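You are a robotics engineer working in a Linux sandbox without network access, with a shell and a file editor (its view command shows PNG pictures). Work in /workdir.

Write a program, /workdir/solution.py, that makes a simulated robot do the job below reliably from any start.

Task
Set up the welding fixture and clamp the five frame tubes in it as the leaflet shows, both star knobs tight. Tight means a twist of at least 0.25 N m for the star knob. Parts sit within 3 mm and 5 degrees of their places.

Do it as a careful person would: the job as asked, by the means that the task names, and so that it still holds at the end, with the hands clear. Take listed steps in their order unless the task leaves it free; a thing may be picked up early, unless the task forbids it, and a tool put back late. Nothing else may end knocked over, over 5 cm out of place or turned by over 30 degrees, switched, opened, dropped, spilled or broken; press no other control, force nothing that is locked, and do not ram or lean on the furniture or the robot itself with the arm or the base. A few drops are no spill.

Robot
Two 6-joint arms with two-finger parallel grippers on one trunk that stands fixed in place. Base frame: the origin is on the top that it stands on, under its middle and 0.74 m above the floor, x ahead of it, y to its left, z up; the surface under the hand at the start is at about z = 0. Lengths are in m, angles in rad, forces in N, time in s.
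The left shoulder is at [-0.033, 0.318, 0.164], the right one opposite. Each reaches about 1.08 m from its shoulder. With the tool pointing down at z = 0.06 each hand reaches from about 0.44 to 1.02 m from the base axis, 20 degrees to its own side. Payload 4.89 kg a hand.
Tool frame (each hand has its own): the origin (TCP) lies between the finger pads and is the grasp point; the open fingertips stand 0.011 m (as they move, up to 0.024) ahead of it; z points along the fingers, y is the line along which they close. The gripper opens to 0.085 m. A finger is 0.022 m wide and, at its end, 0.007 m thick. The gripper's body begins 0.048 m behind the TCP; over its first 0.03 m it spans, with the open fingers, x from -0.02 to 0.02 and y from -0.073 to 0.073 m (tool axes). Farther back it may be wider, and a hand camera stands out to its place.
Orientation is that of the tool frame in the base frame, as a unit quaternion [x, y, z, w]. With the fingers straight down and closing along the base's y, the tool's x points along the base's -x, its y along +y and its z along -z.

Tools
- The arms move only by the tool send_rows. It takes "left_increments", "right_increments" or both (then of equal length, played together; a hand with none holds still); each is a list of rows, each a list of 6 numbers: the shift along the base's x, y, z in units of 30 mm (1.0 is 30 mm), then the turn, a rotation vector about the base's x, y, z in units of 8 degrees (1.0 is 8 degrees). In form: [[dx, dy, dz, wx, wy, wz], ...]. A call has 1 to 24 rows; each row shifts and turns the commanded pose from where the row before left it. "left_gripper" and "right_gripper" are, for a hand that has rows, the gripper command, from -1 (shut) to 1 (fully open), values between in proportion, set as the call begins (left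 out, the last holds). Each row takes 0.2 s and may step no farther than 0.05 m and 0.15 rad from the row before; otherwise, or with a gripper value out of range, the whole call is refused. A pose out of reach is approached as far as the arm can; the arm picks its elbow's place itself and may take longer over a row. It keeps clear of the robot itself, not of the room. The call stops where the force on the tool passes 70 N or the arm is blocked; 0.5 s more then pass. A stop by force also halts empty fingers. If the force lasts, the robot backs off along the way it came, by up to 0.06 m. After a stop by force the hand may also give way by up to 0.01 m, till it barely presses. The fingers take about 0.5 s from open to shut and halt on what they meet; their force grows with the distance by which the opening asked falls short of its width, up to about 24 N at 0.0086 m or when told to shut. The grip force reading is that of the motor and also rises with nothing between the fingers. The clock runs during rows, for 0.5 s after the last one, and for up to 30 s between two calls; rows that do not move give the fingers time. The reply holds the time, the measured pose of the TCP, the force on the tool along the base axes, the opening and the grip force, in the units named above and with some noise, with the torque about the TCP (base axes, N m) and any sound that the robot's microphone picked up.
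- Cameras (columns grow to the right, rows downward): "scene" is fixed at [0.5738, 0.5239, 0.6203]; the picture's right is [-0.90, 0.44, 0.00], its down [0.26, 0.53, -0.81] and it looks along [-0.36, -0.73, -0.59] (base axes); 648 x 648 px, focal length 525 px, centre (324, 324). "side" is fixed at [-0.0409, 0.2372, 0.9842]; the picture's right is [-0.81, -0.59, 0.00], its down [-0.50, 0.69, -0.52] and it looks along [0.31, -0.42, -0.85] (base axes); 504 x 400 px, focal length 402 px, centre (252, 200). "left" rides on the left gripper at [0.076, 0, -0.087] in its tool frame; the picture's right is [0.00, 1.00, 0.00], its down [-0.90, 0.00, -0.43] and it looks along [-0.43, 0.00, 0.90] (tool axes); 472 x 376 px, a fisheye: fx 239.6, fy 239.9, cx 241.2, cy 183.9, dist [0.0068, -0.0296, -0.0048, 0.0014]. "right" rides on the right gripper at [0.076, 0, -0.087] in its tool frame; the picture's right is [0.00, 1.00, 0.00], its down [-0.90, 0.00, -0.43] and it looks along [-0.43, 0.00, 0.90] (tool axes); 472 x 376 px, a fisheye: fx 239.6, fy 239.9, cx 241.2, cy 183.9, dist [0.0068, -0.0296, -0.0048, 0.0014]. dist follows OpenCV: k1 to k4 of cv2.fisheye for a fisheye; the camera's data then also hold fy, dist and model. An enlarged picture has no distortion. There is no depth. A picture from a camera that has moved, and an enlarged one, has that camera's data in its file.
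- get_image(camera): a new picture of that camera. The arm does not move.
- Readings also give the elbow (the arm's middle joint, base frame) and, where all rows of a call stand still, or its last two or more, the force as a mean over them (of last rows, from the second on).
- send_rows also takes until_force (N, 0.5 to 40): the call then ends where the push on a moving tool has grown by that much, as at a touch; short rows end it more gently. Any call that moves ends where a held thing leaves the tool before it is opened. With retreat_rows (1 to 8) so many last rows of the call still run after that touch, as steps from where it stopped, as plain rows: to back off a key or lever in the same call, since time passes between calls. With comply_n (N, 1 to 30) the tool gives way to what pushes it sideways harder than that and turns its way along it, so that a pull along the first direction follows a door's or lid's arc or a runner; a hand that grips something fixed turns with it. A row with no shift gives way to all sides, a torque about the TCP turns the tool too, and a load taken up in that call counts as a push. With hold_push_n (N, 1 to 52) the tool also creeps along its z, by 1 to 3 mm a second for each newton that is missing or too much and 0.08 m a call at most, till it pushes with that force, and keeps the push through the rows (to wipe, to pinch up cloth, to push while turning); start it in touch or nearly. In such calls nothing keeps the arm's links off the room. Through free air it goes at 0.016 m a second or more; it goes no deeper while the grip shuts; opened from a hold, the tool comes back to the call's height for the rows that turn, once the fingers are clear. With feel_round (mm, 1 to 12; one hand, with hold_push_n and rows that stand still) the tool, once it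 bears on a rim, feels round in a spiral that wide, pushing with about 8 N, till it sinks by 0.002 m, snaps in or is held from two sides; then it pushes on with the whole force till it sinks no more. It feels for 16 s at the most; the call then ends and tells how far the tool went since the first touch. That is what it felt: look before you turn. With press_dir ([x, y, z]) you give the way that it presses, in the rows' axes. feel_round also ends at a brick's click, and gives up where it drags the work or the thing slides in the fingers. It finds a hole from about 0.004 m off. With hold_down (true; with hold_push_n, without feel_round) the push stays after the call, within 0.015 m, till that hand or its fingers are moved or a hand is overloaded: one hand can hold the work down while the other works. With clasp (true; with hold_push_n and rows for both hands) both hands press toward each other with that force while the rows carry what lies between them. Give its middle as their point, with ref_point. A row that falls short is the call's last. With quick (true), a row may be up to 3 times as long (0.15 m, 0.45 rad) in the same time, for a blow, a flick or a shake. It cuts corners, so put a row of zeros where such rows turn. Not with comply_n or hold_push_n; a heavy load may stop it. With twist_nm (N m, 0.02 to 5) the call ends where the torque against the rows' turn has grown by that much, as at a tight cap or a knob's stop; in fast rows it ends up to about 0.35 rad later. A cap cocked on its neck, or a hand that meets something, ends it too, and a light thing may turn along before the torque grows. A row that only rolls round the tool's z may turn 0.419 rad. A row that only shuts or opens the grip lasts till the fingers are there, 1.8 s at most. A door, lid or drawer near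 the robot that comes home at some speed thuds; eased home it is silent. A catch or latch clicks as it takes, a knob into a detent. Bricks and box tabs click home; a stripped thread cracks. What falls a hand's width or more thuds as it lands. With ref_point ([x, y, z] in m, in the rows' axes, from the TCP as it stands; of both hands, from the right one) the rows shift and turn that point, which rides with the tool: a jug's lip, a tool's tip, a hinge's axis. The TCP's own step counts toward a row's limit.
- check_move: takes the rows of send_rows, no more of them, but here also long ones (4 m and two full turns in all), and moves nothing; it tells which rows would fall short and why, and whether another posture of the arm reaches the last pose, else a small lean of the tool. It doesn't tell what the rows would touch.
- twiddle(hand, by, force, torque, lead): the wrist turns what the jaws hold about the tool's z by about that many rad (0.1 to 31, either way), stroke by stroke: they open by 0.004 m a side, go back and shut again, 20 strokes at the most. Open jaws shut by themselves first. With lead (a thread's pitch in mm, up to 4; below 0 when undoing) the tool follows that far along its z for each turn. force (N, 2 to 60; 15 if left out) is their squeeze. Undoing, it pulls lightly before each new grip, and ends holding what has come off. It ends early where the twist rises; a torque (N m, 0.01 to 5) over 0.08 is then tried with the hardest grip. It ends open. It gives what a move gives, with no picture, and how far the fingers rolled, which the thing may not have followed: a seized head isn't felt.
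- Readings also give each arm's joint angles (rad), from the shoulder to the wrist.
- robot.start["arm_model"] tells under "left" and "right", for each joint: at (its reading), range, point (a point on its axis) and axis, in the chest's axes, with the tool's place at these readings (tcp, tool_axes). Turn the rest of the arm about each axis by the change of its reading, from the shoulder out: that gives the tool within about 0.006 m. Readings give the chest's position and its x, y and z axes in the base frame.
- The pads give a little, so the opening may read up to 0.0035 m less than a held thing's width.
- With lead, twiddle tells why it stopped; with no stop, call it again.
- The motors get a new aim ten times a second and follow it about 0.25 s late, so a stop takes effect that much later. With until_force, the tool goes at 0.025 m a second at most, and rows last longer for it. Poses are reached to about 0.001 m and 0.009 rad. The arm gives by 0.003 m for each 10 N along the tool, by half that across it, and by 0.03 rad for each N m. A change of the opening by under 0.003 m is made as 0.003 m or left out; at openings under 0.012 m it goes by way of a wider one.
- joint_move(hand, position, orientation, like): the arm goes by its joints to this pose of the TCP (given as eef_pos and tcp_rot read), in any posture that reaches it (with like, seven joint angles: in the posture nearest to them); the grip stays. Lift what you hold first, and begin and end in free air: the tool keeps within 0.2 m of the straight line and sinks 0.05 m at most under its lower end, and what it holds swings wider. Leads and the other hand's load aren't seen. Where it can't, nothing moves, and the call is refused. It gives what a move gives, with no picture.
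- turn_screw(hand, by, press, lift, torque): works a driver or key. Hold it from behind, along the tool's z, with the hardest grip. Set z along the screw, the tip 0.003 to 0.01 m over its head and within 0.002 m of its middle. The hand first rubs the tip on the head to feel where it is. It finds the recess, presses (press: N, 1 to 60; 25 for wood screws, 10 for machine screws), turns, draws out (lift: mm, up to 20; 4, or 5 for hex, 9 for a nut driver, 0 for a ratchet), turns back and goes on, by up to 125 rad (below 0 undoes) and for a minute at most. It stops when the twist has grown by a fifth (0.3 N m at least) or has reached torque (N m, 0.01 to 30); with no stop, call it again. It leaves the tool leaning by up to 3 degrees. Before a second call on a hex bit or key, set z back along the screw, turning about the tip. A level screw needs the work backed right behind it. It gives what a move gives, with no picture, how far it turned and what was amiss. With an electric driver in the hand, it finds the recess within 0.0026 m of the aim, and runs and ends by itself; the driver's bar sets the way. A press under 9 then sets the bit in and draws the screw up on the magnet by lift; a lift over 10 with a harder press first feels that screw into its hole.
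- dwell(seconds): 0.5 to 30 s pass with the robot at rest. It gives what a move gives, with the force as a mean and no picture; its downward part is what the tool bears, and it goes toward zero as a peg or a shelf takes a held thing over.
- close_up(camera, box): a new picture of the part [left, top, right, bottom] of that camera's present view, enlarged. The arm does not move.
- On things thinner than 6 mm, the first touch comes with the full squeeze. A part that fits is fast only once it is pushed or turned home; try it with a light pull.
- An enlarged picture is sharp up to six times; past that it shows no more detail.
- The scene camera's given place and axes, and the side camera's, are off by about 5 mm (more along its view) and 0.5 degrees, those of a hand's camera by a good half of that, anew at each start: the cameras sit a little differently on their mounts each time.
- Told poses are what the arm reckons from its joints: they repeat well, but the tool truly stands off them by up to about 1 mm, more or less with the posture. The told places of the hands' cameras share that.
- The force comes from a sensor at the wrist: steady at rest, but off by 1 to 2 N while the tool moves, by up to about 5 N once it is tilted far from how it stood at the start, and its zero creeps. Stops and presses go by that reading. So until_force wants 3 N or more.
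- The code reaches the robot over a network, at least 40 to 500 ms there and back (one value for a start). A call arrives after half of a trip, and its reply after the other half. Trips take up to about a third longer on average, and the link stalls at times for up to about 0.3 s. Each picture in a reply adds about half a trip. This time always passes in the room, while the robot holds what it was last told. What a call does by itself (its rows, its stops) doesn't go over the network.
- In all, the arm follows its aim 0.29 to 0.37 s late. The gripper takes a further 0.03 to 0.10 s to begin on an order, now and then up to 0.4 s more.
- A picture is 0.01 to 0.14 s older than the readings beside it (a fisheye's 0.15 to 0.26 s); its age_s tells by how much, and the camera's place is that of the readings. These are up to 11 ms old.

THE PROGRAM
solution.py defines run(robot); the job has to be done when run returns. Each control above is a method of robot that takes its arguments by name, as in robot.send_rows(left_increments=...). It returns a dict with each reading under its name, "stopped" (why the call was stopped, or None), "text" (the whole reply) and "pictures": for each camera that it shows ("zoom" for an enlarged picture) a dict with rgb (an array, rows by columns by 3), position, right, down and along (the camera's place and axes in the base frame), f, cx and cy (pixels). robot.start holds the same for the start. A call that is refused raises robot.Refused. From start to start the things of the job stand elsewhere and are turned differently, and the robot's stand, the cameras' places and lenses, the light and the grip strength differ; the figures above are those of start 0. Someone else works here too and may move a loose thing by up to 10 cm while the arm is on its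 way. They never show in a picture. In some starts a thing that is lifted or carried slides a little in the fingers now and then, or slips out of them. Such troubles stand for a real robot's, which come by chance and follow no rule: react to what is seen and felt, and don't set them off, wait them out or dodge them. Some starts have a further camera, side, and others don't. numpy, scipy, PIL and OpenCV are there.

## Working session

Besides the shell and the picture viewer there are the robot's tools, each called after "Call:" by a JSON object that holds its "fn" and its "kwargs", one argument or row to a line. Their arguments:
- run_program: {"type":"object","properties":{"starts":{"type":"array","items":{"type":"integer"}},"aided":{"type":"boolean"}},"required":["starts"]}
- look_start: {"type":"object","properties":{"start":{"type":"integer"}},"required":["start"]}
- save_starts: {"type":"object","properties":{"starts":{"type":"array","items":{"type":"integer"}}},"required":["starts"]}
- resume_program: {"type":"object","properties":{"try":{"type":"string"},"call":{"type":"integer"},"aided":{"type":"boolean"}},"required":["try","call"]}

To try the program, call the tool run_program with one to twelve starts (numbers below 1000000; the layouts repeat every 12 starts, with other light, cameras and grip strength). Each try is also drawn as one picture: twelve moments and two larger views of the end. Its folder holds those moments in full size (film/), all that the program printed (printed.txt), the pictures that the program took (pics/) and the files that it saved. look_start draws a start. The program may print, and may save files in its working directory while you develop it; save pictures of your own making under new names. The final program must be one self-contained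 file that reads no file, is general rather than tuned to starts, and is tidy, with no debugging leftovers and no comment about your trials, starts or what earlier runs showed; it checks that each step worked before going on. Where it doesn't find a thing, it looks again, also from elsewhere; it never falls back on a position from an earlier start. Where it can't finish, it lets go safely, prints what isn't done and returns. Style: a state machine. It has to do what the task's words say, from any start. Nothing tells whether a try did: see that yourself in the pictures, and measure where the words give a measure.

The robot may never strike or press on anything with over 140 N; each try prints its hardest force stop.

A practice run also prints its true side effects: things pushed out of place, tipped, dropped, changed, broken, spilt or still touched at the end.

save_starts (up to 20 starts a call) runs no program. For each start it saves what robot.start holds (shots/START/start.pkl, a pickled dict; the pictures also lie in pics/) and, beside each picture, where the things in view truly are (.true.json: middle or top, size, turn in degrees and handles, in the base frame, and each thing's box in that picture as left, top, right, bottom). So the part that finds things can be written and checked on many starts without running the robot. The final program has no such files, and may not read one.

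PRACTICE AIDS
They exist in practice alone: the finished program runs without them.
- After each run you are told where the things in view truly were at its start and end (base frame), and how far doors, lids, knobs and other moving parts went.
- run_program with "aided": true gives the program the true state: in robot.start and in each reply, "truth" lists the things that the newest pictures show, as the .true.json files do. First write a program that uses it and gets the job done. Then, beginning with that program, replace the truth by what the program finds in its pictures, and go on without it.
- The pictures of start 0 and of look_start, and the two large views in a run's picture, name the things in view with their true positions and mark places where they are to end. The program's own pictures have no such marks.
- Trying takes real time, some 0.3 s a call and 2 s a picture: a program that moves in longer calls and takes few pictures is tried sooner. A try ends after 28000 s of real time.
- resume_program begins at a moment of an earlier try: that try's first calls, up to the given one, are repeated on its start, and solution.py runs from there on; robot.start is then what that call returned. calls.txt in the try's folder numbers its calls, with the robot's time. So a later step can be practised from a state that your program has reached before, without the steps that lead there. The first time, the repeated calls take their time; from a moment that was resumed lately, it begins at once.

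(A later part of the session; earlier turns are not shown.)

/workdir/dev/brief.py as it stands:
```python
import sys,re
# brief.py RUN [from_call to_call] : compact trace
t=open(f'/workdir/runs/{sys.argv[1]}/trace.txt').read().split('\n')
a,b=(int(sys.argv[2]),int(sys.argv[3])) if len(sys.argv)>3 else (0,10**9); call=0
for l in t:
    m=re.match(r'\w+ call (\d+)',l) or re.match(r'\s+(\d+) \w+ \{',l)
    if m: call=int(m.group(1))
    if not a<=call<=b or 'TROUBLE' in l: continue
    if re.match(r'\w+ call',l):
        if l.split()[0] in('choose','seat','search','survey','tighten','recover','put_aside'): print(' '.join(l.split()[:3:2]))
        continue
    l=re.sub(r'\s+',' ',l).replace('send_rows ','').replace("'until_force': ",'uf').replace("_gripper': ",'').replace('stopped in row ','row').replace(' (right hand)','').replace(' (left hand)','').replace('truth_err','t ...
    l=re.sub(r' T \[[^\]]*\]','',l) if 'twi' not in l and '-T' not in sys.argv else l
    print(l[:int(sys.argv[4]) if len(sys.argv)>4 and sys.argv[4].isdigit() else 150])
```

Call:
{"fn": "run_program", "kwargs": {
  "starts": [75,76,77,78,79,80,81,82,83,84,85,86],
  "aided": true
}}

```text
start 75: the program ran to its end; ended at 2498 s after 1032 calls; force stops 0; side effects: none; picture: runs/028_start75/film.png
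truly, at the start (base frame, m): corner block middle [0.377, 0.345, 0.022], turned -90.0 degrees; corner block middle [0.377, 0.24, 0.022], turned -90.0 degrees; corner block middle [0.558, 0.35, 0.02], turned 103.0 degrees; corner block middle [0.482, 0.24, 0.022], turned -90.0 degrees; stop pin middle [0.159, 0.115, 0.026], turned -102.0 degrees; stop pin middle [0.101, 0.195, 0.026], turned -49.0 degrees; stop pin middle [0.14, 0.252, 0.026], turned 74.0 degrees; stop pin middle [0.371, 0.421, 0.026], turned -128.0 degrees; long tube middle [0.226, 0.13, 0.013], turned -93.0 degrees; long tube middle [0.231, -0.214, 0.013], turned -96.0 degrees; short tube middle [0.211, -0.46, 0.013], turned -116.0 degrees; short tube middle [0.404, -0.349, 0.013], turned -98.0 degrees; short tube middle [0.406, -0.551, 0.013], turned 8.0 degrees; clamp bar middle [0.466, -0.398, 0.005], turned -90.0 degrees; thick washer middle [0.106, -0.148, 0.004], turned -152.0 degrees; clamp bar middle [0.583, -0.398, 0.005], turned -74.0 degrees
truly, at the end (base frame, m): corner block middle [0.33, 0.11, 0.044], turned 90.0 degrees; corner block middle [0.464, -0.438, 0.024], turned -91.0 degrees; corner block middle [0.33, -0.186, 0.058], turned -91.0 degrees; corner block middle [0.495, 0.163, 0.044], turned -1.0 degrees; stop pin middle [0.159, 0.115, 0.026], turned -102.0 degrees; stop pin middle [0.101, 0.195, 0.026], turned -49.0 degrees; stop pin middle [0.14, 0.252, 0.026], turned 74.0 degrees; stop pin middle [0.371, 0.421, 0.026], turned -128.0 degrees; long tube middle [0.226, 0.13, 0.013], turned -93.0 degrees; long tube middle [0.231, -0.214, 0.013], turned -96.0 degrees; short tube middle [0.211, -0.46, 0.013], turned -116.0 degrees; short tube middle [0.403, -0.349,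 0.013], turned -99.0 degrees; short tube middle [0.406, -0.551, 0.013], turned 8.0 degrees; clamp bar middle [0.473, -0.399, 0.005], turned -86.0 degrees; thick washer middle [0.106, -0.148, 0.004], turned -152.0 degrees; clamp bar middle [0.583, -0.398, 0.005], turned -74.0 degrees
seat: the corner block stopped 13 mm above its place
seat: the corner block stopped 13 mm above its place
DROP corner block at [ 0.04 -0.34  0.07] call 144
carry: dropped
DROP corner block at [ 0.06 -0.27  0.05] call 172
carry: dropped
approach: the corner block does not show where it should be
verify: the corner block does not show in its place
verify: the corner block does not show in its place
DROP corner block at [0.08 0.16 0.05] call 458
carry: dropped
grasp: the fingers met something 5 mm above the corner block
grasp: the fingers met something 5 mm above the corner block
approach: the corner block does not show where it should be
approach: the corner block does not show where it should be
verify: the corner block does not show in its place
The corner block has slid in the fingers.
seat: the corner block stopped 9 mm above its place
The corner block has slid in the fingers.
seat: the corner block stopped 5 mm above its place
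inspect: the corner block does not show as it did
approach: the corner block does not show where it should be
approach: the corner block does not show where it should be
grasp: the fingers met something 5 mm above the corner block
verify: the corner block does not show in its place
No corner block is known.
Not done: step 2, corner block 1 of 4; step 2, corner block 2 of 4; step 2, corner block 3 of 4; step 3, long tube 1 of 2; step 3, long tube 2 of 2; step 4, short tube 1 of 2; step 4, short tube 2 of 2; step 5, stop pin 1 of 4; step 5, stop pin 2 of 4; step 5, stop pin 3 of 4; step 5, stop pin 4 of 4; step 6, short tube 1 of 1; step 7, clamp bar 1 of 2; step 7, clamp bar 2 of 2; step 8, thick washer 1 of 2; step 8, thick washer 2 of 2; step 9, star knob 1 of 2; step 9, star knob 2 of 2
real 3422s cpu 1337s troubles 21 mem 335

start 76: the program ran to its end; ended at 2077 s after 1039 calls; force stops 0; side effects: none; picture: runs/028_start76/film.png
truly, at the start (base frame, m): corner block middle [0.259, -0.079, 0.021], turned -77.0 degrees; corner block middle [0.377, -0.26, 0.022], turned -90.0 degrees; corner block middle [0.482, -0.155, 0.022], turned -90.0 degrees; corner block middle [0.627, -0.16, 0.019], turned 106.0 degrees; stop pin middle [0.364, -0.061, 0.026], turned -138.0 degrees; stop pin middle [0.104, -0.077, 0.026], turned 34.0 degrees; stop pin middle [0.45, -0.031, 0.026], turned 72.0 degrees; stop pin middle [0.056, -0.212, 0.026], turned -88.0 degrees; long tube middle [0.219, -0.374, 0.013], turned -95.0 degrees; long tube middle [0.231, -0.722, 0.013], turned -90.0 degrees; short tube middle [0.058, -0.779, 0.013], turned -88.0 degrees; short tube middle [0.106, -0.578, 0.013], turned -135.0 degrees; short tube middle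 [0.38, -0.858, 0.013], turned -82.0 degrees; clamp bar middle [0.455, -0.905, 0.005], turned -86.0 degrees; thick washer middle [0.315, -1.093, 0.004], turned 112.0 degrees; clamp bar middle [0.627, -0.937, 0.005], turned -49.0 degrees
truly, at the end (base frame, m): corner block middle [0.33, -0.69, 0.044], turned -180.0 degrees; corner block middle [0.48, -0.39, 0.044], turned 0.0 degrees; corner block middle [0.48, -0.69, 0.044], turned -90.0 degrees; corner block middle [0.33, -0.39, 0.044], turned 90.0 degrees; stop pin middle [0.405, -0.515, 0.052], turned 155.0 degrees; stop pin middle [0.405, -0.415, 0.052], turned -80.0 degrees; stop pin middle [0.405, -0.565, 0.052], turned 0.0 degrees; stop pin middle [0.406, -0.665, 0.052], turned 121.0 degrees; long tube middle [0.33, -0.541, 0.053], turned 90.0 degrees; long tube middle [0.481, -0.539, 0.053], turned -90.0 degrees; short tube middle [0.406, -0.389, 0.053], turned 0.0 degrees; short tube middle [0.404, -0.54, 0.053], turned 0.0 degrees; short tube middle [0.404, -0.69, 0.053], turned 0.0 degrees; clamp bar middle [0.405, -0.615, 0.07], turned 0.0 degrees; thick washer middle [0.406, -0.615, 0.079], turned 137.0 degrees; clamp bar middle [0.405, -0.466, 0.07], turned 0.0 degrees
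DROP corner block at [-0.07 -0.15  0.05] call 164
carry: dropped
DROP long tube at [ 0.08 -0.    0.11] call 222
carry: dropped
verify: the long tube does not show in its place
lift: the stop pin is not in the fingers
DROP clamp bar at [ 0.02 -0.13  0.07] call 605
carry: dropped
DROP thick washer at [ 0.02 -0.15  0.08] call 684
carry: dropped
DROP thick washer at [-0.03  0.19  0.06] call 736
carry: dropped
No thick washer is known.
No thick washer is known.
No thick washer is known.
No thick washer is known.
No thick washer is known.
Not done: step 8, thick washer 2 of 2; step 9, star knob 1 of 2; step 9, star knob 2 of 2
real 2076s cpu 287s troubles 7 mem 318

start 77: the program ran to its end; ended at 3288 s after 1266 calls; force stops 0; side effects: none; picture: runs/028_start77/film.png
truly, at the start (base frame, m): corner block middle [0.617, 0.251, 0.019], turned -126.0 degrees; corner block middle [0.377, 0.14, 0.022], turned -90.0 degrees; corner block middle [0.482, 0.245, 0.022], turned -90.0 degrees; corner block middle [0.623, 0.143, 0.019], turned 168.0 degrees; stop pin middle [0.464, 0.072, 0.026], turned -40.0 degrees; stop pin middle [0.172, 0.036, 0.026], turned 84.0 degrees; stop pin middle [0.112, -0.119, 0.026], turned -140.0 degrees; stop pin middle [0.402, 0.27, 0.03], turned 101.0 degrees; long tube middle [0.227, 0.059, 0.013], turned -90.0 degrees; long tube middle [0.24, -0.309, 0.013], turned -91.0 degrees; short tube middle [0.307, -0.476, 0.013], turned -98.0 degrees; short tube middle [0.106, -0.291, 0.013], turned 109.0 degrees; short tube middle [0.211, -0.663, 0.013], turned -4.0 degrees; clamp bar middle [0.44, -0.421, 0.005], turned -13.0 degrees; thick washer middle [0.173, -0.498, 0.004], turned -35.0 degrees; clamp bar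 middle [0.622, -0.535, 0.005], turned 153.0 degrees
truly, at the end (base frame, m): corner block middle [0.33, -0.29, 0.044], turned -180.0 degrees; corner block middle [0.33, 0.01, 0.044], turned 90.0 degrees; corner block middle [0.48, 0.01, 0.044], turned 0.0 degrees; corner block middle [0.48, -0.29, 0.044], turned -90.0 degrees; stop pin middle [0.405, -0.265, 0.052], turned -87.0 degrees; stop pin middle [0.405, -0.115, 0.052], turned 56.0 degrees; stop pin middle [0.405, -0.165, 0.052], turned -165.0 degrees; stop pin middle [0.405, -0.015, 0.052], turned 104.0 degrees; long tube middle [0.329, -0.141, 0.053], turned -90.0 degrees; long tube middle [0.481, -0.141, 0.053], turned -90.0 degrees; short tube middle [0.406, 0.011, 0.053], turned 0.0 degrees; short tube middle [0.404, -0.139, 0.053], turned 0.0 degrees; short tube middle [0.404, -0.291, 0.053], turned 0.0 degrees; clamp bar middle [0.405, -0.214, 0.07], turned 2.0 degrees; thick washer middle [0.405, -0.214, 0.079], turned -109.0 degrees; clamp bar middle [0.405, -0.064, 0.07], turned 180.0 degrees
inspect: the corner block does not show as it did
DROP corner block at [-0.04  0.19  0.06] call 133
carry: dropped
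DROP stop pin at [0.   0.03 0.08] call 389
carry: dropped
seat: the stop pin stopped 26 mm above its place
seat: the stop pin stopped 24 mm above its place
DROP thick washer at [ 0.   -0.08  0.09] call 681
carry: dropped
DROP star knob at [ 0.05 -0.27  0.06] call 713
carry: dropped
DROP star knob at [ 0.03 -0.15  0.08] call 741
carry: dropped
DROP star knob at [ 0.01 -0.09  0.1 ] call 770
carry: dropped
grasp: the fingers shut to 10 mm on the star knob
drag: the fingertips did not find the top of the star knob
grasp: the fingers shut to 24 mm on the star knob
choose: no hand can get hold of the star knob
DROP star knob at [ 0.19 -0.34  0.06] call 1076
carry: dropped
inspect: the star knob does not show as it did
The fixture is set up and both knobs are tight.
real 3131s cpu 600s troubles 15 mem 327

start 78: the program ran to its end; ended at 2087 s after 906 calls; force stops 0; side effects: none; picture: runs/028_start78/film.png
truly, at the start (base frame, m): corner block middle [0.377, -0.055, 0.022], turned -90.0 degrees; corner block middle [0.068, -0.159, 0.019], turned -46.0 degrees; corner block middle [0.56, -0.014, 0.019], turned 118.0 degrees; corner block middle [0.482, -0.16, 0.022], turned -90.0 degrees; stop pin middle [0.342, 0.039, 0.026], turned -118.0 degrees; stop pin middle [0.186, -0.031, 0.026], turned 106.0 degrees; stop pin middle [0.6, -0.149, 0.026], turned 3.0 degrees; stop pin middle [0.141, -0.293, 0.026], turned 169.0 degrees; long tube middle [0.231, -0.258, 0.013], turned -90.0 degrees; long tube middle [0.084, -0.64, 0.013], turned -112.0 degrees; short tube middle [0.215, -0.505, 0.013], turned 74.0 degrees; short tube middle [0.328, -0.854, 0.013], turned 10.0 degrees; short tube middle [0.511, -0.783, 0.013], turned 88.0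 degrees; clamp bar middle [0.452, -0.734, 0.005], turned -97.0 degrees; thick washer middle [0.235, -0.641, 0.004], turned 7.0 degrees; clamp bar middle [0.622, -0.849, 0.005], turned 101.0 degrees
truly, at the end (base frame, m): corner block middle [0.48, -0.59, 0.044], turned -90.0 degrees; corner block middle [0.33, -0.59, 0.044], turned 180.0 degrees; corner block middle [0.33, -0.29, 0.044], turned 90.0 degrees; corner block middle [0.48, -0.29, 0.044], turned 0.0 degrees; stop pin middle [0.405, -0.565, 0.052], turned -159.0 degrees; stop pin middle [0.405, -0.465, 0.052], turned 30.0 degrees; stop pin middle [0.405, -0.415, 0.052], turned -25.0 degrees; stop pin middle [0.405, -0.315, 0.052], turned -118.0 degrees; long tube middle [0.481, -0.44, 0.053], turned -90.0 degrees; long tube middle [0.33, -0.439, 0.053], turned -90.0 degrees; short tube middle [0.406, -0.441, 0.053], turned -180.0 degrees; short tube middle [0.405, -0.29, 0.053], turned -1.0 degrees; short tube middle [0.406, -0.591, 0.053], turned -180.0 degrees; clamp bar middle [0.406, -0.515, 0.07], turned 0.0 degrees; thick washer middle [0.406, -0.515, 0.079], turned 37.0 degrees; clamp bar middle [0.405, -0.365, 0.07], turned -180.0 degrees
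DROP corner block at [ 0.08 -0.15  0.05] call 144
carry: dropped
DROP corner block at [-0.07  0.15  0.05] call 199
carry: dropped
DROP corner block at [-0.08  0.15  0.06] call 230
carry: dropped
DROP short tube at [-0.    0.15  0.05] call 407
carry: dropped
DROP short tube at [0.   0.15 0.05] call 436
carry: dropped
DROP stop pin at [0.09 0.12 0.07] call 518
carry: dropped
DROP stop pin at [ 0.01 -0.13  0.09] call 609
carry: dropped
The fixture is set up and both knobs are tight.
real 1744s cpu 136s troubles 7 mem 251

start 79: the program ran to its end; ended at 2028 s after 896 calls; force stops 0; side effects: none; picture: runs/028_start79/film.png
truly, at the start (base frame, m): corner block middle [0.377, -0.155, 0.022], turned -90.0 degrees; corner block middle [0.59, -0.206, 0.019], turned -109.0 degrees; corner block middle [0.506, -0.06, 0.019], turned -139.0 degrees; corner block middle [0.482, -0.26, 0.022], turned -90.0 degrees; stop pin middle [0.176, -0.127, 0.026], turned 173.0 degrees; stop pin middle [0.344, -0.322, 0.026], turned -16.0 degrees; stop pin middle [0.173, -0.568, 0.026], turned 136.0 degrees; stop pin middle [0.155, -0.496, 0.026], turned 161.0 degrees; long tube middle [0.224, -0.315, 0.013], turned -89.0 degrees; long tube middle [0.135, -0.799, 0.013], turned 9.0 degrees; short tube middle [0.476, -1.057, 0.013], turned 13.0 degrees; short tube middle [0.376, -0.813, 0.013], turned -37.0 degrees; short tube middle [0.335, -0.967, 0.013], turned 171.0 degrees; clamp bar middle [0.46, -0.88, 0.005], turned -90.0 degrees; thick washer middle [0.222, -0.874, 0.004], turned 66.0 degrees; clamp bar middle [0.593, -0.915, 0.005], turned -71.0 degrees
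truly, at the end (base frame, m): corner block middle [0.33, -0.69, 0.044], turned -180.0 degrees; corner block middle [0.48, -0.69, 0.044], turned -90.0 degrees; corner block middle [0.33, -0.39, 0.044], turned 90.0 degrees; corner block middle [0.48, -0.39, 0.044], turned 0.0 degrees; stop pin middle [0.405, -0.515, 0.052], turned 110.0 degrees; stop pin middle [0.405, -0.565, 0.052], turned -47.0 degrees; stop pin middle [0.405, -0.415, 0.052], turned -97.0 degrees; stop pin middle [0.405, -0.665, 0.052], turned -76.0 degrees; long tube middle [0.33, -0.539, 0.053], turned 90.0 degrees; long tube middle [0.481, -0.54, 0.053], turned 90.0 degrees; short tube middle [0.405, -0.539, 0.053], turned 2.0 degrees; short tube middle [0.404, -0.691, 0.053], turned 0.0 degrees; short tube middle [0.406, -0.389, 0.053], turned 0.0 degrees; clamp bar middle [0.405, -0.614, 0.07], turned 0.0 degrees; thick washer middle [0.406, -0.615, 0.079], turned 94.0 degrees; clamp bar middle [0.405, -0.465, 0.07], turned 0.0 degrees
inspect: the corner block does not show as it did
DROP corner block at [ 0.09 -0.17  0.13] call 177
carry: dropped
DROP stop pin at [0.   0.13 0.08] call 430
carry: dropped
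DROP clamp bar at [ 0.05 -0.24  0.06] call 564
carry: dropped
DROP clamp bar at [ 0.   -0.08  0.09] call 593
carry: dropped
DROP thick washer at [-0.02  0.14  0.07] call 674
carry: dropped
DROP star knob at [ 0.04 -0.05  0.11] call 767
carry: dropped
DROP star knob at [ 0.07 -0.32  0.16] call 801
carry: dropped
inspect: the star knob does not show as it did
The fixture is set up and both knobs are tight.
real 1934s cpu 209s troubles 9 mem 254

start 80: the program ran to its end; ended at 2291 s after 965 calls; force stops 0; side effects: none; picture: runs/028_start80/film.png
truly, at the start (base frame, m): corner block middle [0.377, -0.055, 0.022], turned -90.0 degrees; corner block middle [0.377, -0.16, 0.022], turned -90.0 degrees; corner block middle [0.594, -0.159, 0.019], turned -131.0 degrees; corner block middle [0.482, -0.16, 0.022], turned -90.0 degrees; stop pin middle [0.143, -0.049, 0.026], turned -5.0 degrees; stop pin middle [0.488, -0.227, 0.026], turned -83.0 degrees; stop pin middle [0.326, 0.04, 0.026], turned 112.0 degrees; stop pin middle [0.579, 0.006, 0.012], turned -86.0 degrees; long tube middle [0.233, -0.234, 0.013], turned -88.0 degrees; long tube middle [0.234, -0.609, 0.013], turned -89.0 degrees; short tube middle [0.353, -0.748, 0.013], turned -72.0 degrees; short tube middle [0.141, -0.576, 0.013], turned 41.0 degrees; short tube middle [0.138, -0.761, 0.013], turned 0.0 degrees; clamp bar middle [0.515, -0.774, 0.005], turned -79.0 degrees; thick washer middle [0.072, -0.662, 0.004], turned -151.0 degrees; clamp bar middle [0.639, -0.798, 0.005], turned 69.0 degrees
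truly, at the end (base frame, m): corner block middle [0.48, -0.29, 0.044], turned 0.0 degrees; corner block middle [0.48, -0.59, 0.044], turned -90.0 degrees; corner block middle [0.33, -0.29, 0.044], turned 90.0 degrees; corner block middle [0.329, -0.591, 0.051], turned 180.0 degrees; stop pin middle [0.405, -0.415, 0.052], turned -55.0 degrees; stop pin middle [0.405, -0.315, 0.052], turned -81.0 degrees; stop pin middle [0.405, -0.465, 0.052], turned 27.0 degrees; stop pin middle [0.405, -0.565, 0.052], turned 169.0 degrees; long tube middle [0.481, -0.439, 0.053], turned -90.0 degrees; long tube middle [0.329, -0.44, 0.053], turned -90.0 degrees; short tube middle [0.406, -0.591, 0.053], turned 0.0 degrees; short tube middle [0.404, -0.439, 0.053], turned -178.0 degrees; short tube middle [0.404, -0.289, 0.053], turned -180.0 degrees; clamp bar middle [0.405, -0.515, 0.07], turned 0.0 degrees; thick washer middle [0.405, -0.515, 0.079], turned 179.0 degrees; clamp bar middle [0.405, -0.365, 0.07], turned -180.0 degrees
DROP corner block at [-0.07 -0.15  0.05] call 160
carry: dropped
lift: the long tube hangs out of balance
DROP long tube at [-0.07 -0.    0.05] call 307
carry: dropped
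DROP stop pin at [0.   0.02 0.05] call 399
carry: dropped
DROP stop pin at [0.   0.12 0.09] call 458
carry: dropped
DROP stop pin at [ 0.02 -0.13  0.16] call 513
carry: dropped
inspect: the star knob does not show as it did
DROP star knob at [ 0.02 -0.03  0.09] call 762
carry: dropped
DROP star knob at [ 0.07 -0.09  0.07] call 792
carry: dropped
inspect: the star knob does not show as it did
seat: the knob's thread did not catch
The fixture is set up and both knobs are tight.
real 2145s cpu 234s troubles 11 mem 252

start 81: the program ran to its end; ended at 2326 s after 915 calls; force stops 0; side effects: none; picture: runs/028_start81/film.png
truly, at the start (base frame, m): corner block middle [0.582, -0.163, 0.019], turned -144.0 degrees; corner block middle [0.377, -0.26, 0.022], turned -90.0 degrees; corner block middle [0.482, -0.155, 0.022], turned -90.0 degrees; corner block middle [0.087, -0.259, 0.019], turned -142.0 degrees; stop pin middle [0.182, -0.235, 0.026], turned -114.0 degrees; stop pin middle [0.548, -0.259, 0.026], turned -56.0 degrees; stop pin middle [0.221, -0.071, 0.026], turned 149.0 degrees; stop pin middle [0.177, -0.467, 0.026], turned -130.0 degrees; long tube middle [0.24, -0.359, 0.013], turned -87.0 degrees; long tube middle [0.107, -0.711, 0.013], turned -66.0 degrees; short tube middle [0.251, -0.757, 0.013], turned -53.0 degrees; short tube middle [0.341, -0.845, 0.013], turned -95.0 degrees; short tube middle [0.389, -0.892, 0.013], turned -92.0 degrees; clamp bar middle [0.48, -1.018, 0.005], turned -65.0 degrees; thick washer middle [0.238, -0.985, 0.004], turned 35.0 degrees; clamp bar middle [0.634, -0.921, 0.005], turned 88.0 degrees
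truly, at the end (base frame, m): corner block middle [0.33, -0.69, 0.044], turned -180.0 degrees; corner block middle [0.33, -0.39, 0.044], turned 90.0 degrees; corner block middle [0.48, -0.69, 0.044], turned -90.0 degrees; corner block middle [0.48, -0.39, 0.044], turned 0.0 degrees; stop pin middle [0.405, -0.415, 0.052], turned -143.0 degrees; stop pin middle [0.405, -0.665, 0.052], turned -6.0 degrees; stop pin middle [0.405, -0.565, 0.052], turned -2.0 degrees; stop pin middle [0.405, -0.515, 0.052], turned -46.0 degrees; long tube middle [0.33, -0.539, 0.053], turned 90.0 degrees; long tube middle [0.481, -0.541, 0.053], turned 90.0 degrees; short tube middle [0.404, -0.54, 0.053], turned 0.0 degrees; short tube middle [0.406, -0.389, 0.053], turned 0.0 degrees; short tube middle [0.404, -0.691, 0.053], turned 0.0 degrees; clamp bar middle [0.405, -0.465, 0.07], turned 0.0 degrees; thick washer middle [0.406, -0.464, 0.079], turned 95.0 degrees; clamp bar middle [0.405, -0.615, 0.07], turned -180.0 degrees
DROP corner block at [0.02 0.22 0.05] call 110
carry: dropped
DROP corner block at [-0.07  0.15  0.09] call 222
carry: dropped
DROP stop pin at [0.   0.02 0.07] call 419
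carry: dropped
DROP stop pin at [-0.29 -0.25  0.05] call 448
carry: dropped
inspect: the stop pin does not show as it did
DROP stop pin at [ 0.   -0.13  0.08] call 594
carry: dropped
The stop pin has slid in the fingers.
DROP star knob at [-0.01 -0.34  0.1 ] call 860
carry: dropped
The fixture is set up and both knobs are tight.
real 1872s cpu 131s troubles 8 mem 256

start 82: the program ran to its end; ended at 2252 s after 957 calls; force stops 0; side effects: none; picture: runs/028_start82/film.png
truly, at the start (base frame, m): corner block middle [0.107, -0.078, 0.019], turned 47.0 degrees; corner block middle [0.377, -0.16, 0.022], turned -90.0 degrees; corner block middle [0.67, -0.145, 0.019], turned 75.0 degrees; corner block middle [0.662, -0.018, 0.019], turned -179.0 degrees; stop pin middle [0.232, -0.046, 0.026], turned 39.0 degrees; stop pin middle [0.186, 0.006, 0.026], turned -58.0 degrees; stop pin middle [0.18, -0.307, 0.026], turned -26.0 degrees; stop pin middle [0.178, -0.507, 0.026], turned -174.0 degrees; long tube middle [0.231, -0.258, 0.013], turned -90.0 degrees; long tube middle [0.231, -0.622, 0.013], turned -90.0 degrees; short tube middle [0.145, -0.634, 0.013], turned 50.0 degrees; short tube middle [0.301, -0.748, 0.013], turned 78.0 degrees; short tube middle [0.16, -0.93, 0.013], turned -169.0 degrees; clamp bar middle [0.458, -0.78, 0.005], turned 91.0 degrees; thick washer middle [0.391, -0.8, 0.004], turned 85.0 degrees; clamp bar middle [0.582, -0.809, 0.005], turned 42.0 degrees
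truly, at the end (base frame, m): corner block middle [0.48, -0.59, 0.044], turned -90.0 degrees; corner block middle [0.48, -0.29, 0.044], turned 0.0 degrees; corner block middle [0.33, -0.59, 0.044], turned -180.0 degrees; corner block middle [0.33, -0.29, 0.044], turned 90.0 degrees; stop pin middle [0.405, -0.415, 0.052], turned -26.0 degrees; stop pin middle [0.405, -0.465, 0.052], turned -175.0 degrees; stop pin middle [0.405, -0.315, 0.052], turned 94.0 degrees; stop pin middle [0.405, -0.565, 0.052], turned -57.0 degrees; long tube middle [0.33, -0.441, 0.053], turned 90.0 degrees; long tube middle [0.481, -0.44, 0.053], turned -90.0 degrees; short tube middle [0.406, -0.439, 0.053], turned 180.0 degrees; short tube middle [0.406, -0.591, 0.053], turned -180.0 degrees; short tube middle [0.406, -0.289, 0.053], turned 0.0 degrees; clamp bar middle [0.405, -0.514, 0.07], turned -178.0 degrees; thick washer middle [0.405, -0.514, 0.079], turned 127.0 degrees; clamp bar middle [0.405, -0.364, 0.07], turned 0.0 degrees
DROP corner block at [-0.07 -0.15  0.09] call 202
carry: dropped
DROP long tube at [-0.07 -0.    0.07] call 310
carry: dropped
DROP stop pin at [-0.14  0.14  0.07] call 475
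carry: dropped
DROP stop pin at [-0.01 -0.12  0.06] call 530
carry: dropped
grasp: the fingers met something 8 mm above the short tube
DROP star knob at [ 0.01 -0.12  0.1 ] call 796
carry: dropped
DROP star knob at [ 0.02 -0.12  0.11] call 847
carry: dropped
DROP star knob at [-0.08 -0.31  0.06] call 877
carry: dropped
The star knob has slid in the fingers.
The fixture is set up and both knobs are tight.
real 2113s cpu 230s troubles 8 mem 258

start 83: the program ran to its end; ended at 3076 s after 1249 calls; force stops 0; side effects: none; picture: runs/028_start83/film.png
truly, at the start (base frame, m): corner block middle [0.571, 0.236, 0.019], turned 90.0 degrees; corner block middle [0.377, 0.24, 0.022], turned -90.0 degrees; corner block middle [0.523, 0.4, 0.022], turned 165.0 degrees; corner block middle [0.482, 0.24, 0.022], turned -90.0 degrees; stop pin middle [0.172, 0.174, 0.026], turned -101.0 degrees; stop pin middle [0.225, 0.422, 0.026], turned -160.0 degrees; stop pin middle [0.167, -0.086, 0.026], turned 137.0 degrees; stop pin middle [0.312, 0.441, 0.026], turned -149.0 degrees; long tube middle [0.235, 0.163, 0.013], turned -86.0 degrees; long tube middle [0.231, -0.222, 0.013], turned -90.0 degrees; short tube middle [0.277, -0.299, 0.013], turned -79.0 degrees; short tube middle [0.108, -0.177, 0.013], turned 104.0 degrees; short tube middle [0.55, -0.288, 0.013], turned -10.0 degrees; clamp bar middle [0.444, -0.394, 0.005], turned -95.0 degrees; thick washer middle [0.148, -0.304, 0.004], turned 137.0 degrees; clamp bar middle [0.6, -0.412, 0.005], turned -45.0 degrees
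truly, at the end (base frame, m): corner block middle [0.48, -0.19, 0.044], turned -90.0 degrees; corner block middle [0.48, 0.11, 0.044], turned 0.0 degrees; corner block middle [0.33, 0.11, 0.044], turned 90.0 degrees; corner block middle [0.329, -0.191, 0.051], turned 180.0 degrees; stop pin middle [0.405, -0.065, 0.052], turned -124.0 degrees; stop pin middle [0.405, -0.165, 0.052], turned -64.0 degrees; stop pin middle [0.405, -0.015, 0.052], turned 174.0 degrees; stop pin middle [0.405, 0.085, 0.052], turned 124.0 degrees; long tube middle [0.329, -0.039, 0.053], turned -90.0 degrees; long tube middle [0.481, -0.039, 0.053], turned -90.0 degrees; short tube middle [0.404, -0.19, 0.053], turned -1.0 degrees; short tube middle [0.406, 0.111, 0.053], turned 180.0 degrees; short tube middle [0.406, -0.04, 0.053], turned 0.0 degrees; clamp bar middle [0.405, 0.035, 0.07], turned 0.0 degrees; thick washer middle [0.404, -0.115, 0.079], turned 155.0 degrees; clamp bar middle [0.405, -0.115, 0.07], turned 0.0 degrees
lift: the corner block is not in the fingers
inspect: the corner block does not show as it did
DROP corner block at [-0.08 -0.15  0.05] call 191
carry: dropped
lift: the short tube is not in the fingers
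DROP short tube at [-0.   -0.15  0.07] call 379
carry: dropped
DROP short tube at [-0.   -0.15  0.05] call 412
carry: dropped
DROP short tube at [0.   0.15 0.05] call 450
carry: dropped
The stop pin has slid in the fingers.
DROP star knob at [ 0.05 -0.42  0.06] call 761
carry: dropped
DROP star knob at [ 0.04 -0.16  0.09] call 789
carry: dropped
seat: the knob's thread did not catch
No star knob is known.
No star knob is known.
No star knob is known.
seat: the knob's thread did not catch
The star knob has slid in the fingers.
DROP star knob at [-0.15  0.07  0.07] call 1168
carry: dropped
The fixture is set up and both knobs are tight.
real 2900s cpu 469s troubles 12 mem 304

start 84: the program ran to its end; ended at 2640 s after 1177 calls; force stops 0; side effects: none; picture: runs/028_start84/film.png
truly, at the start (base frame, m): corner block middle [0.377, 0.045, 0.022], turned -90.0 degrees; corner block middle [0.377, -0.06, 0.022], turned -90.0 degrees; corner block middle [0.638, -0.007, 0.019], turned 79.0 degrees; corner block middle [0.482, -0.06, 0.022], turned -90.0 degrees; stop pin middle [0.123, 0.025, 0.026], turned 50.0 degrees; stop pin middle [0.598, 0.095, 0.026], turned 173.0 degrees; stop pin middle [0.573, -0.061, 0.026], turned 86.0 degrees; stop pin middle [0.24, -0.19, 0.026], turned 90.0 degrees; long tube middle [0.126, -0.205, 0.013], turned -66.0 degrees; long tube middle [0.219, -0.544, 0.013], turned -83.0 degrees; short tube middle [0.312, -0.601, 0.013], turned 55.0 degrees; short tube middle [0.315, -0.865, 0.013], turned -72.0 degrees; short tube middle [0.393, -0.652, 0.013], turned -95.0 degrees; clamp bar middle [0.468, -0.649, 0.005], turned -90.0 degrees; thick washer middle [0.213, -0.759, 0.004], turned 160.0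 degrees; clamp bar middle [0.597, -0.668, 0.005], turned -162.0 degrees
truly, at the end (base frame, m): corner block middle [0.48, -0.49, 0.044], turned -90.0 degrees; corner block middle [0.33, -0.19, 0.044], turned 90.0 degrees; corner block middle [0.33, -0.49, 0.044], turned -180.0 degrees; corner block middle [0.48, -0.19, 0.044], turned 0.0 degrees; stop pin middle [0.405, -0.365, 0.052], turned -5.0 degrees; stop pin middle [0.405, -0.215, 0.052], turned -100.0 degrees; stop pin middle [0.405, -0.314, 0.052], turned 56.0 degrees; stop pin middle [0.405, -0.465, 0.052], turned 14.0 degrees; long tube middle [0.329, -0.339, 0.053], turned -90.0 degrees; long tube middle [0.481, -0.34, 0.053], turned 90.0 degrees; short tube middle [0.404, -0.339, 0.053], turned 180.0 degrees; short tube middle [0.404, -0.19, 0.053], turned -1.0 degrees; short tube middle [0.406, -0.49, 0.053], turned 180.0 degrees; clamp bar middle [0.406, -0.415, 0.07], turned 0.0 degrees; thick washer middle [0.406, -0.414, 0.079], turned -122.0 degrees; clamp bar middle [0.405, -0.264, 0.07], turned -180.0 degrees
grasp: the fingers met something 20 mm above the long tube
DROP short tube at [ 0.   -0.15  0.08] call 328
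carry: dropped
The stop pin has slid in the fingers.
DROP clamp bar at [ 0.   -0.07  0.08] call 552
carry: dropped
DROP thick washer at [-0.09  0.24  0.05] call 610
carry: dropped
DROP thick washer at [-0.02  0.14  0.06] call 639
carry: dropped
grasp: the fingers met something 30 mm above the thick washer
grasp: the fingers met something 31 mm above the thick washer
grasp: the fingers met something 30 mm above the thick washer
DROP stop pin at [-0.17  0.2   0.06] call 836
carry: dropped
DROP stop pin at [-0.2   0.23  0.04] call 961
carry: dropped
DROP stop pin at [0.   0.12 0.09] call 991
carry: dropped
The fixture is set up and both knobs are tight.
real 2239s cpu 204s troubles 14 mem 261

start 85: the program ran to its end; ended at 2989 s after 1299 calls; force stops 0; side effects: none; picture: runs/028_start85/film.png
truly, at the start (base frame, m): corner block middle [0.162, -0.253, 0.019], turned -8.0 degrees; corner block middle [0.377, -0.16, 0.022], turned -90.0 degrees; corner block middle [0.659, -0.134, 0.019], turned 98.0 degrees; corner block middle [0.482, -0.16, 0.022], turned -90.0 degrees; stop pin middle [0.547, -0.028, 0.026], turned 36.0 degrees; stop pin middle [0.515, 0.026, 0.012], turned -29.0 degrees; stop pin middle [0.447, 0.093, 0.012], turned -157.0 degrees; stop pin middle [0.119, -0.086, 0.026], turned 171.0 degrees; long tube middle [0.227, -0.273, 0.013], turned -89.0 degrees; long tube middle [0.235, -0.643, 0.013], turned -85.0 degrees; short tube middle [0.145, -0.827, 0.013], turned -83.0 degrees; short tube middle [0.167, -0.547, 0.013], turned 97.0 degrees; short tube middle [0.349, -0.875, 0.013], turned -26.0 degrees; clamp bar middle [0.455, -0.772, 0.005], turned -90.0 degrees; thick washer middle [0.227, -0.852,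 0.004], turned -156.0 degrees; clamp bar middle [0.563, -0.741, 0.005], turned -59.0 degrees
truly, at the end (base frame, m): corner block middle [0.33, -0.29, 0.044], turned 90.0 degrees; corner block middle [0.48, -0.59, 0.044], turned -90.0 degrees; corner block middle [0.33, -0.59, 0.047], turned 180.0 degrees; corner block middle [0.48, -0.29, 0.044], turned 0.0 degrees; stop pin middle [0.405, -0.415, 0.052], turned 7.0 degrees; stop pin middle [0.405, -0.565, 0.052], turned 51.0 degrees; stop pin middle [0.405, -0.315, 0.052], turned 169.0 degrees; stop pin middle [0.405, -0.465, 0.052], turned 59.0 degrees; long tube middle [0.329, -0.439, 0.053], turned 90.0 degrees; long tube middle [0.479, -0.439, 0.053], turned -90.0 degrees; short tube middle [0.404, -0.289, 0.053], turned 0.0 degrees; short tube middle [0.404, -0.439, 0.053], turned 180.0 degrees; short tube middle [0.404, -0.591, 0.053], turned 0.0 degrees; clamp bar middle [0.405, -0.364, 0.07], turned 0.0 degrees; thick washer middle [0.405, -0.514, 0.079], turned -58.0 degrees; clamp bar middle [0.406, -0.514, 0.07], turned 0.0 degrees
inspect: the corner block does not show as it did
The corner block has slid in the fingers.
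approach: the long tube does not show where it should be
inspect: the stop pin does not show as it did
DROP stop pin at [0.15 0.48 0.04] call 443
carry: dropped
DROP stop pin at [0.19 0.46 0.04] call 472
carry: dropped
carry: the right arm did not get where it was sent (stopped in row 7 (right hand): the held thing left the tool; the commanded pose is now the measured one)
DROP thick washer at [-0.   -0.13  0.07] call 695
carry: dropped
inspect: the thick washer does not show as it did
No thick washer is known.
inspect: the thick washer does not show as it did
DROP star knob at [ 0.02 -0.13  0.11] call 1022
carry: dropped
DROP star knob at [ 0.07 -0.31  0.07] call 1053
carry: dropped
DROP star knob at [-0.08 -0.31  0.05] call 1082
carry: dropped
DROP star knob at [-0.05 -0.38  0.18] call 1115
carry: dropped
approach: the star knob does not show where it should be
carry: the right arm did not get where it was sent (stopped in row 7 (right hand): the held thing left the tool; the commanded pose is now the measured one)
The fixture is set up and both knobs are tight.
real 2746s cpu 406s troubles 15 mem 315

start 86: the program ran to its end; ended at 2196 s after 952 calls; force stops 0; side effects: none; picture: runs/028_start86/film.png
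truly, at the start (base frame, m): corner block middle [0.105, 0.072, 0.019], turned 61.0 degrees; corner block middle [0.377, 0.19, 0.022], turned -90.0 degrees; corner block middle [0.606, 0.222, 0.019], turned 179.0 degrees; corner block middle [0.482, 0.19, 0.022], turned -90.0 degrees; stop pin middle [0.546, 0.308, 0.026], turned -165.0 degrees; stop pin middle [0.409, 0.403, 0.012], turned -3.0 degrees; stop pin middle [0.173, -0.05, 0.026], turned 58.0 degrees; stop pin middle [0.102, 0.21, 0.026], turned 62.0 degrees; long tube middle [0.231, 0.092, 0.013], turned -90.0 degrees; long tube middle [0.23, -0.262, 0.013], turned -93.0 degrees; short tube middle [0.135, -0.235, 0.013], turned 95.0 degrees; short tube middle [0.303, -0.42, 0.013], turned -102.0 degrees; short tube middle [0.4, -0.403, 0.013], turned -92.0 degrees; clamp bar middle [0.48, -0.617, 0.005], turned 1.0 degrees; thick washer middle [0.222, -0.546, 0.004], turned -104.0 degrees; clamp bar middle [0.595, -0.464, 0.005], turned 32.0 degrees
truly, at the end (base frame, m): corner block middle [0.48, -0.24, 0.044], turned -90.0 degrees; corner block middle [0.48, 0.06, 0.044], turned 0.0 degrees; corner block middle [0.33, -0.24, 0.044], turned -180.0 degrees; corner block middle [0.33, 0.06, 0.044], turned 90.0 degrees; stop pin middle [0.405, -0.065, 0.052], turned 172.0 degrees; stop pin middle [0.405, -0.215, 0.052], turned 147.0 degrees; stop pin middle [0.405, -0.115, 0.052], turned 153.0 degrees; stop pin middle [0.405, 0.035, 0.052], turned 34.0 degrees; long tube middle [0.48, -0.09, 0.053], turned -90.0 degrees; long tube middle [0.329, -0.089, 0.053], turned -90.0 degrees; short tube middle [0.406, -0.239, 0.053], turned -179.0 degrees; short tube middle [0.404, 0.061, 0.053], turned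 0.0 degrees; short tube middle [0.404, -0.09, 0.053], turned 0.0 degrees; clamp bar middle [0.405, -0.015, 0.07], turned 0.0 degrees; thick washer middle [0.405, -0.165, 0.079], turned -71.0 degrees; clamp bar middle [0.406, -0.166, 0.07], turned 0.0 degrees
inspect: the corner block does not show as it did
carry: the right arm did not get where it was sent (stopped in row 6 (right hand): the held thing left the tool; the commanded pose is now the measured one)
DROP long tube at [ 0.07 -0.    0.08] call 278
carry: dropped
The short tube has slid in the fingers.
carry: the left arm did not get where it was sent (stopped in row 6 (left hand): the held thing left the tool; the commanded pose is now the measured one)
DROP stop pin at [0.   0.02 0.06] call 454
carry: dropped
DROP stop pin at [0.   0.13 0.06] call 493
carry: dropped
DROP stop pin at [ 0.04 -0.07  0.08] call 553
carry: dropped
DROP thick washer at [-0.03 -0.34  0.06] call 718
carry: dropped
DROP thick washer at [ 0.01 -0.24  0.05] call 746
carry: dropped
lift: the thick washer is not in the fingers
DROP thick washer at [ 0.02 -0.18  0.05] call 801
carry: dropped
The fixture is set up and both knobs are tight.
real 1825s cpu 134s troubles 12 mem 247
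```

```bash
cd /workdir; for s in 80 83; do echo == $s; grep -n -A12 "DROP corner" runs/028_start$s/trace.txt | cut -c1-190; done; echo == 85; grep -n -B8 -A22 "block has slid" runs/028_start85/trace.txt | cut -c1-220
```

```text
== 80
77:   >> DROP corner block [ 0.3311 -0.5905  0.0946]
78-      161 send_rows {'right_gripper': -0.15} [ 0.3359 -0.6155  0.1116] F [-0.9 -0.1  0.7] T [ 0.02 -0.11  0.01] w 0.0364 
79-      162 send_rows {'right_gripper': -1.0} [ 0.3359 -0.6155  0.1116] F [-0.6 -0.2  0.5] T [ 0.05 -0.06  0.  ] w 0.0 
80-   >> carry: dropped
81-   TROUBLE
82-recover call 162 clock 325.0
83-      164 send_rows {'right_gripper': -0.72} [ 0.3359 -0.6154  0.1116] F [-0.8 -0.1  0.6] T [ 0.02 -0.1   0.  ] w 0.012 
84-      165 send_rows {'until_force': 25} [ 0.3361 -0.6156  0.1221] F [-0.7  0.3 -0.6] T [-0.03 -0.07 -0.02] w 0.012 
85-search call 166 clock 330.0
86-      167 send_rows {'right_gripper': 1.0} [ 0.3361 -0.6155  0.122 ] F [-0.7  0.2 -0.4] T [-0.01 -0.08 -0.01] w 0.0853 
87-   stock v39-42 3s gone []
88-   found corner block 0.79 [ 0.329 -0.592  0.051] up [0. 0. 1.] truth_err [-0.3 -0.6 -7. ] tilt 8 ADOPTED
89-choose call 180 clock 357.1
== 83
77:   >> DROP corner block [ 0.3299 -0.19    0.0938]
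78-      192 send_rows {'left_gripper': -0.15} [ 0.305  -0.1844  0.1109] F [ 0.5 -0.5 -1.1] T [0.08 0.04 0.02] w 0.0364 
79-      193 send_rows {'left_gripper': -1.0} [ 0.305  -0.1844  0.1109] F [ 0.3 -0.5 -1.3] T [0.07 0.02 0.03] w 0.0 
80-   >> carry: dropped
81-   TROUBLE
82-recover call 193 clock 413.1
83-      196 send_rows {'left_gripper': -0.72} [ 0.305  -0.1844  0.1108] F [ 0.5 -0.6 -1. ] T [0.09 0.05 0.02] w 0.012 
84-      197 send_rows {'until_force': 25} [ 0.3048 -0.1845  0.1213] F [ 0.8 -0.3 -1.8] T [0.06 0.12 0.01] w 0.012 
85-search call 197 clock 418.4
86-      198 send_rows {'left_gripper': 1.0} [ 0.3048 -0.1845  0.1211] F [ 0.6 -0.3 -1.6] T [0.05 0.09 0.01] w 0.0852 
87-   stock v45-48 3s gone []
88-   found corner block 0.80 [ 0.328 -0.191  0.051] up [0. 0. 1.] truth_err [-0.8 -0.1 -7. ] tilt 8 ADOPTED
89-choose call 210 clock 441.9
== 85
78-      179 send_rows {'until_force': 6} [ 0.6238 -0.1393  0.064 ] F [-1.1  1.1  0.9] T [-0.16 -0.14  0.01] w 0.0465 
79-      180 send_rows {'until_force': 5} [ 0.6295 -0.1385  0.0367] F [-0.9  0.6  0.8] T [-0.04 -0.09  0.03] w 0.0465 
80-      181 send_rows {'right_gripper': -1.0} [ 0.6296 -0.1384  0.037 ] F [-1.5  0.5  0.6] T [-0.05 -0.05  0.03] w 0.0241 
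81-lift call 181 clock 370.9
82-      182 send_rows {'until_force': 25} [ 0.6297 -0.1386  0.1022] F [-1.   0.6 -2.2] T [-0.1  -0.11  0.01] w 0.0241 
83-carry call 182 clock 374.3
84-gauge call 186 clock 388.8
85-   held v43 truth_err [-1.9  0.1  0.8] tilt 5 SLID [-1.   0.   4.9] turn 0 -> truth_err [-2.9  0.1 -4.1] tilt 5
86:   >> The corner block has slid in the fingers.
87-carry call 188 clock 389.7
88-seat call 189 clock 391.7
89-      190 send_rows {'until_force': 10} [ 0.3356 -0.6139  0.1094] F [-0.2  0.5 -2.2] T [-0.1  -0.06 -0.01] w 0.0241 
90-      191 send_rows {'until_force': 8} [ 0.3358 -0.6141  0.1002] F [-0.1  0.4 -1.9] T [-0.09 -0.04  0.  ] w 0.0241 
91-      192 send_rows {'until_force': 8} [ 0.3361 -0.6145  0.0845] F [ 0.   0.1 -1.2] T [-0.04 -0.02  0.  ] w 0.0241 stopped in row 11 (right hand): TOUCH
92-      193 send_rows {'hold_push_n': 14, 'feel_round': 4, 'press_dir': [0, 0, -1]} [ 0.3339 -0.6169  0.0716] F [0.2 0.7 1.2] T [-0.16  0.05  0.01] w 0.0241 the right tool went since the first touch: [-0.0024, -0.0023, 
93-release call 193 clock 403.6
94-      194 send_rows {'right_gripper': 0.08} [ 0.3339 -0.6169  0.0716] F [0.1 0.8 0.6] T [-0.12  0.02  0.  ] w 0.0465 
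95-      195 send_rows {'until_force': 15} [ 0.3337 -0.6168  0.1074] F [ 0.3  0.6 -0.3] T [-0.1   0.06 -0.01] w 0.0465 
96-choose call 195 clock 407.3
97-verify call 195 clock 407.3
98-      196 send_rows {'right_gripper': 1.0} [ 0.3337 -0.6167  0.1072] F [0.1 0.2 0. ] T [-0.04  0.02 -0.02] w 0.0851 
99-   verify v44 corner block score 0.98/0.00 at [ 0.33  -0.591  0.051] truth_err [-0.2  0.2 -5.1] tilt 5
100-choose call 199 clock 414.6
101-   plan right corner block [ 0.164 -0.251  0.026] -> step 2, corner block 4 of 4 cost 2.5 tilt 17/0
102-inspect call 199 clock 414.6
103-   inspect v45 corner block score 0.77/0.80 at [ 0.163 -0.25   0.026] truth_err [-0.7  1.5 -0.1] tilt 17
104-   plan right corner block [ 0.163 -0.25   0.026] -> step 2, corner block 4 of 4 cost 2.4 tilt 17/0
105-approach call 202 clock 420.0
106-      203 send_rows {'right_gripper': 0.08} [ 0.2357 -0.2534  0.1828] F [0.5 0.1 0. ] T [-0.02  0.06 -0.01] w 0.0465 
107-   approach v46 corner block score 0.60/0.80 at [ 0.163 -0.25   0.026] truth_err [-0.5  1.3  0. ] tilt 17
108-grasp call 206 clock 424.8
```

```bash
cd /workdir && python dev/brief.py 028_start75 0 150 230 | head -70
```

```text
survey 46
 stock v12-29 135s gone []
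 known [(lock, np.float64(0.88)), (lock, np.float64(0.82)), (lock, np.float64(0.81)), (lock, np.float64(0.79)), (tube, np.float64(0.77)), (tube, np.float64(0.42)), ( pin, np.float64(0.94)), ( pin, np.float64(0.93)), ( pin, np.floa
choose 107
 plan right corner block [0.377 0.239 .029] -> step 2, corner block 2 of 4 cost 0.3 tilt 0/0
 inspect v30 corner block score 0.81/0.88 at [0.382 0.242 .029] te [4.6 2.5 0.] tilt 0
 plan right corner block [0.382 0.242 .029] -> step 2, corner block 2 of 4 cost 0.2 tilt 0/0
 113 {right.08} [0.3432 0.165 0.1837] F [-0.3 1.3 1.1] w .046 
 approach v31 corner block score 0.82/0.88 at [0.381 0.243 .028] te [4.5 2.6 -0.8] tilt 0
 118 {uf6} [0.4054 0.2478 .0733] F [0.2 0.2 0.1] w .046 
 119 {uf5} [0.4066 0.2478 .0457] F [0. 0.2 0.6] w .046 
 120 {right-1.0} [0.4024 0.2481 .0461] F [-10.9 -0.7 2.] w .024 
 121 {uf25} [0.4063 0.2473 0.1103] F [-0.1 -0.1 -2.5] w .024 
 held v32 te [-3.2 0.4 -0.7] tilt 0
seat 124
 125 {uf10} [0.4789 0.1363 0.1036] F [-0.1 0.1 -2.2] w .024 
 126 {uf8} [0.4787 0.1358 .096] F [0.3 0.1 -1.6] w .024 
 127 {uf8} [0.4785 0.1364 .0823] F [-0.1 0.3 -1.3] w .024 row11: TOUCH
 128 {hold_push_n: 14, feel_round: 4, press_dir: [0, 0, -1]} [0.4784 0.1374 .082] F [-2.5 -0.9 6.8] w .024 the right tool went since the first touch: [-.0003, .001, -.0002]
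 >> seat: the corner block stopped 13 mm above its place
recover 128
 130 {uf25} [0.4782 0.1376 0.139] F [0.1 0.4 -2.5] w .024 
 held v33 te [-2.6 0. -0.2] tilt 0
seat 134
 135 {uf10} [0.4787 0.1366 0.1048] F [-0.6 0.5 -2.1] w .024 
 136 {uf8} [0.4787 0.1367 .0955] F [0. 0.3 -1.6] w .024 
 137 {uf8} [0.4783 0.1365 .082] F [0. 0. -1.8] w .024 row11: TOUCH
 138 {hold_push_n: 14, feel_round: 4, press_dir: [0, 0, -1]} [0.478 0.1376 .0817] F [-0.2 -2.5 6.5] w .024 the right tool went since the first touch: [-.0004, .0008, -.0001]
 >> seat: the corner block stopped 13 mm above its place
recover 138
 140 {uf25} [0.4779 0.1389 0.1393] F [0.4 -0.4 -2.5] w .024 
put_aside 141
 plan right corner block [-.006 -.025 .017] -> [.07 -0.34 -.04] cost 2.3 tilt 0/17
 >> DROP corner block [0.4468 -0.3805 0.1058]
 145 {right-0.15} [0.4642 -0.3594 0.1185] F [0.6 -0.5 0.7] w .0364 
 146 {right-1.0} [0.4642 -0.3594 0.1184] F [0.9 -0.7 0.6] w .0 
 >> carry: dropped
recover 146
 148 {right-0.72} [0.4642 -0.3594 0.1184] F [0.8 -0.4 0.7] w .012 
search 149
 150 {right1.0} [0.4642 -0.3594 0.1184] F [0.8 -0.5 0.8] w .0852 
 stock v34-37 40s gone []
 found corner block 0.62 [0.438 -0.381 .029] up [0.24 .02 0.97] te [-3. 3.9 -1.5] tilt 14 
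 found short tube 0.59 [0.402 -0.346 .013] up [0. 1. 0.] te [-1.9 3.5 -0.5] tilt 0 
 found short tube 0.39 [0.215 -0.467 .015] up [-.07 1. .01] te [3.7 -7.5 2.] tilt 0 
 found star knob 0.71 [0.198 -0.306 .047] up [-0. .03 1.] 
```

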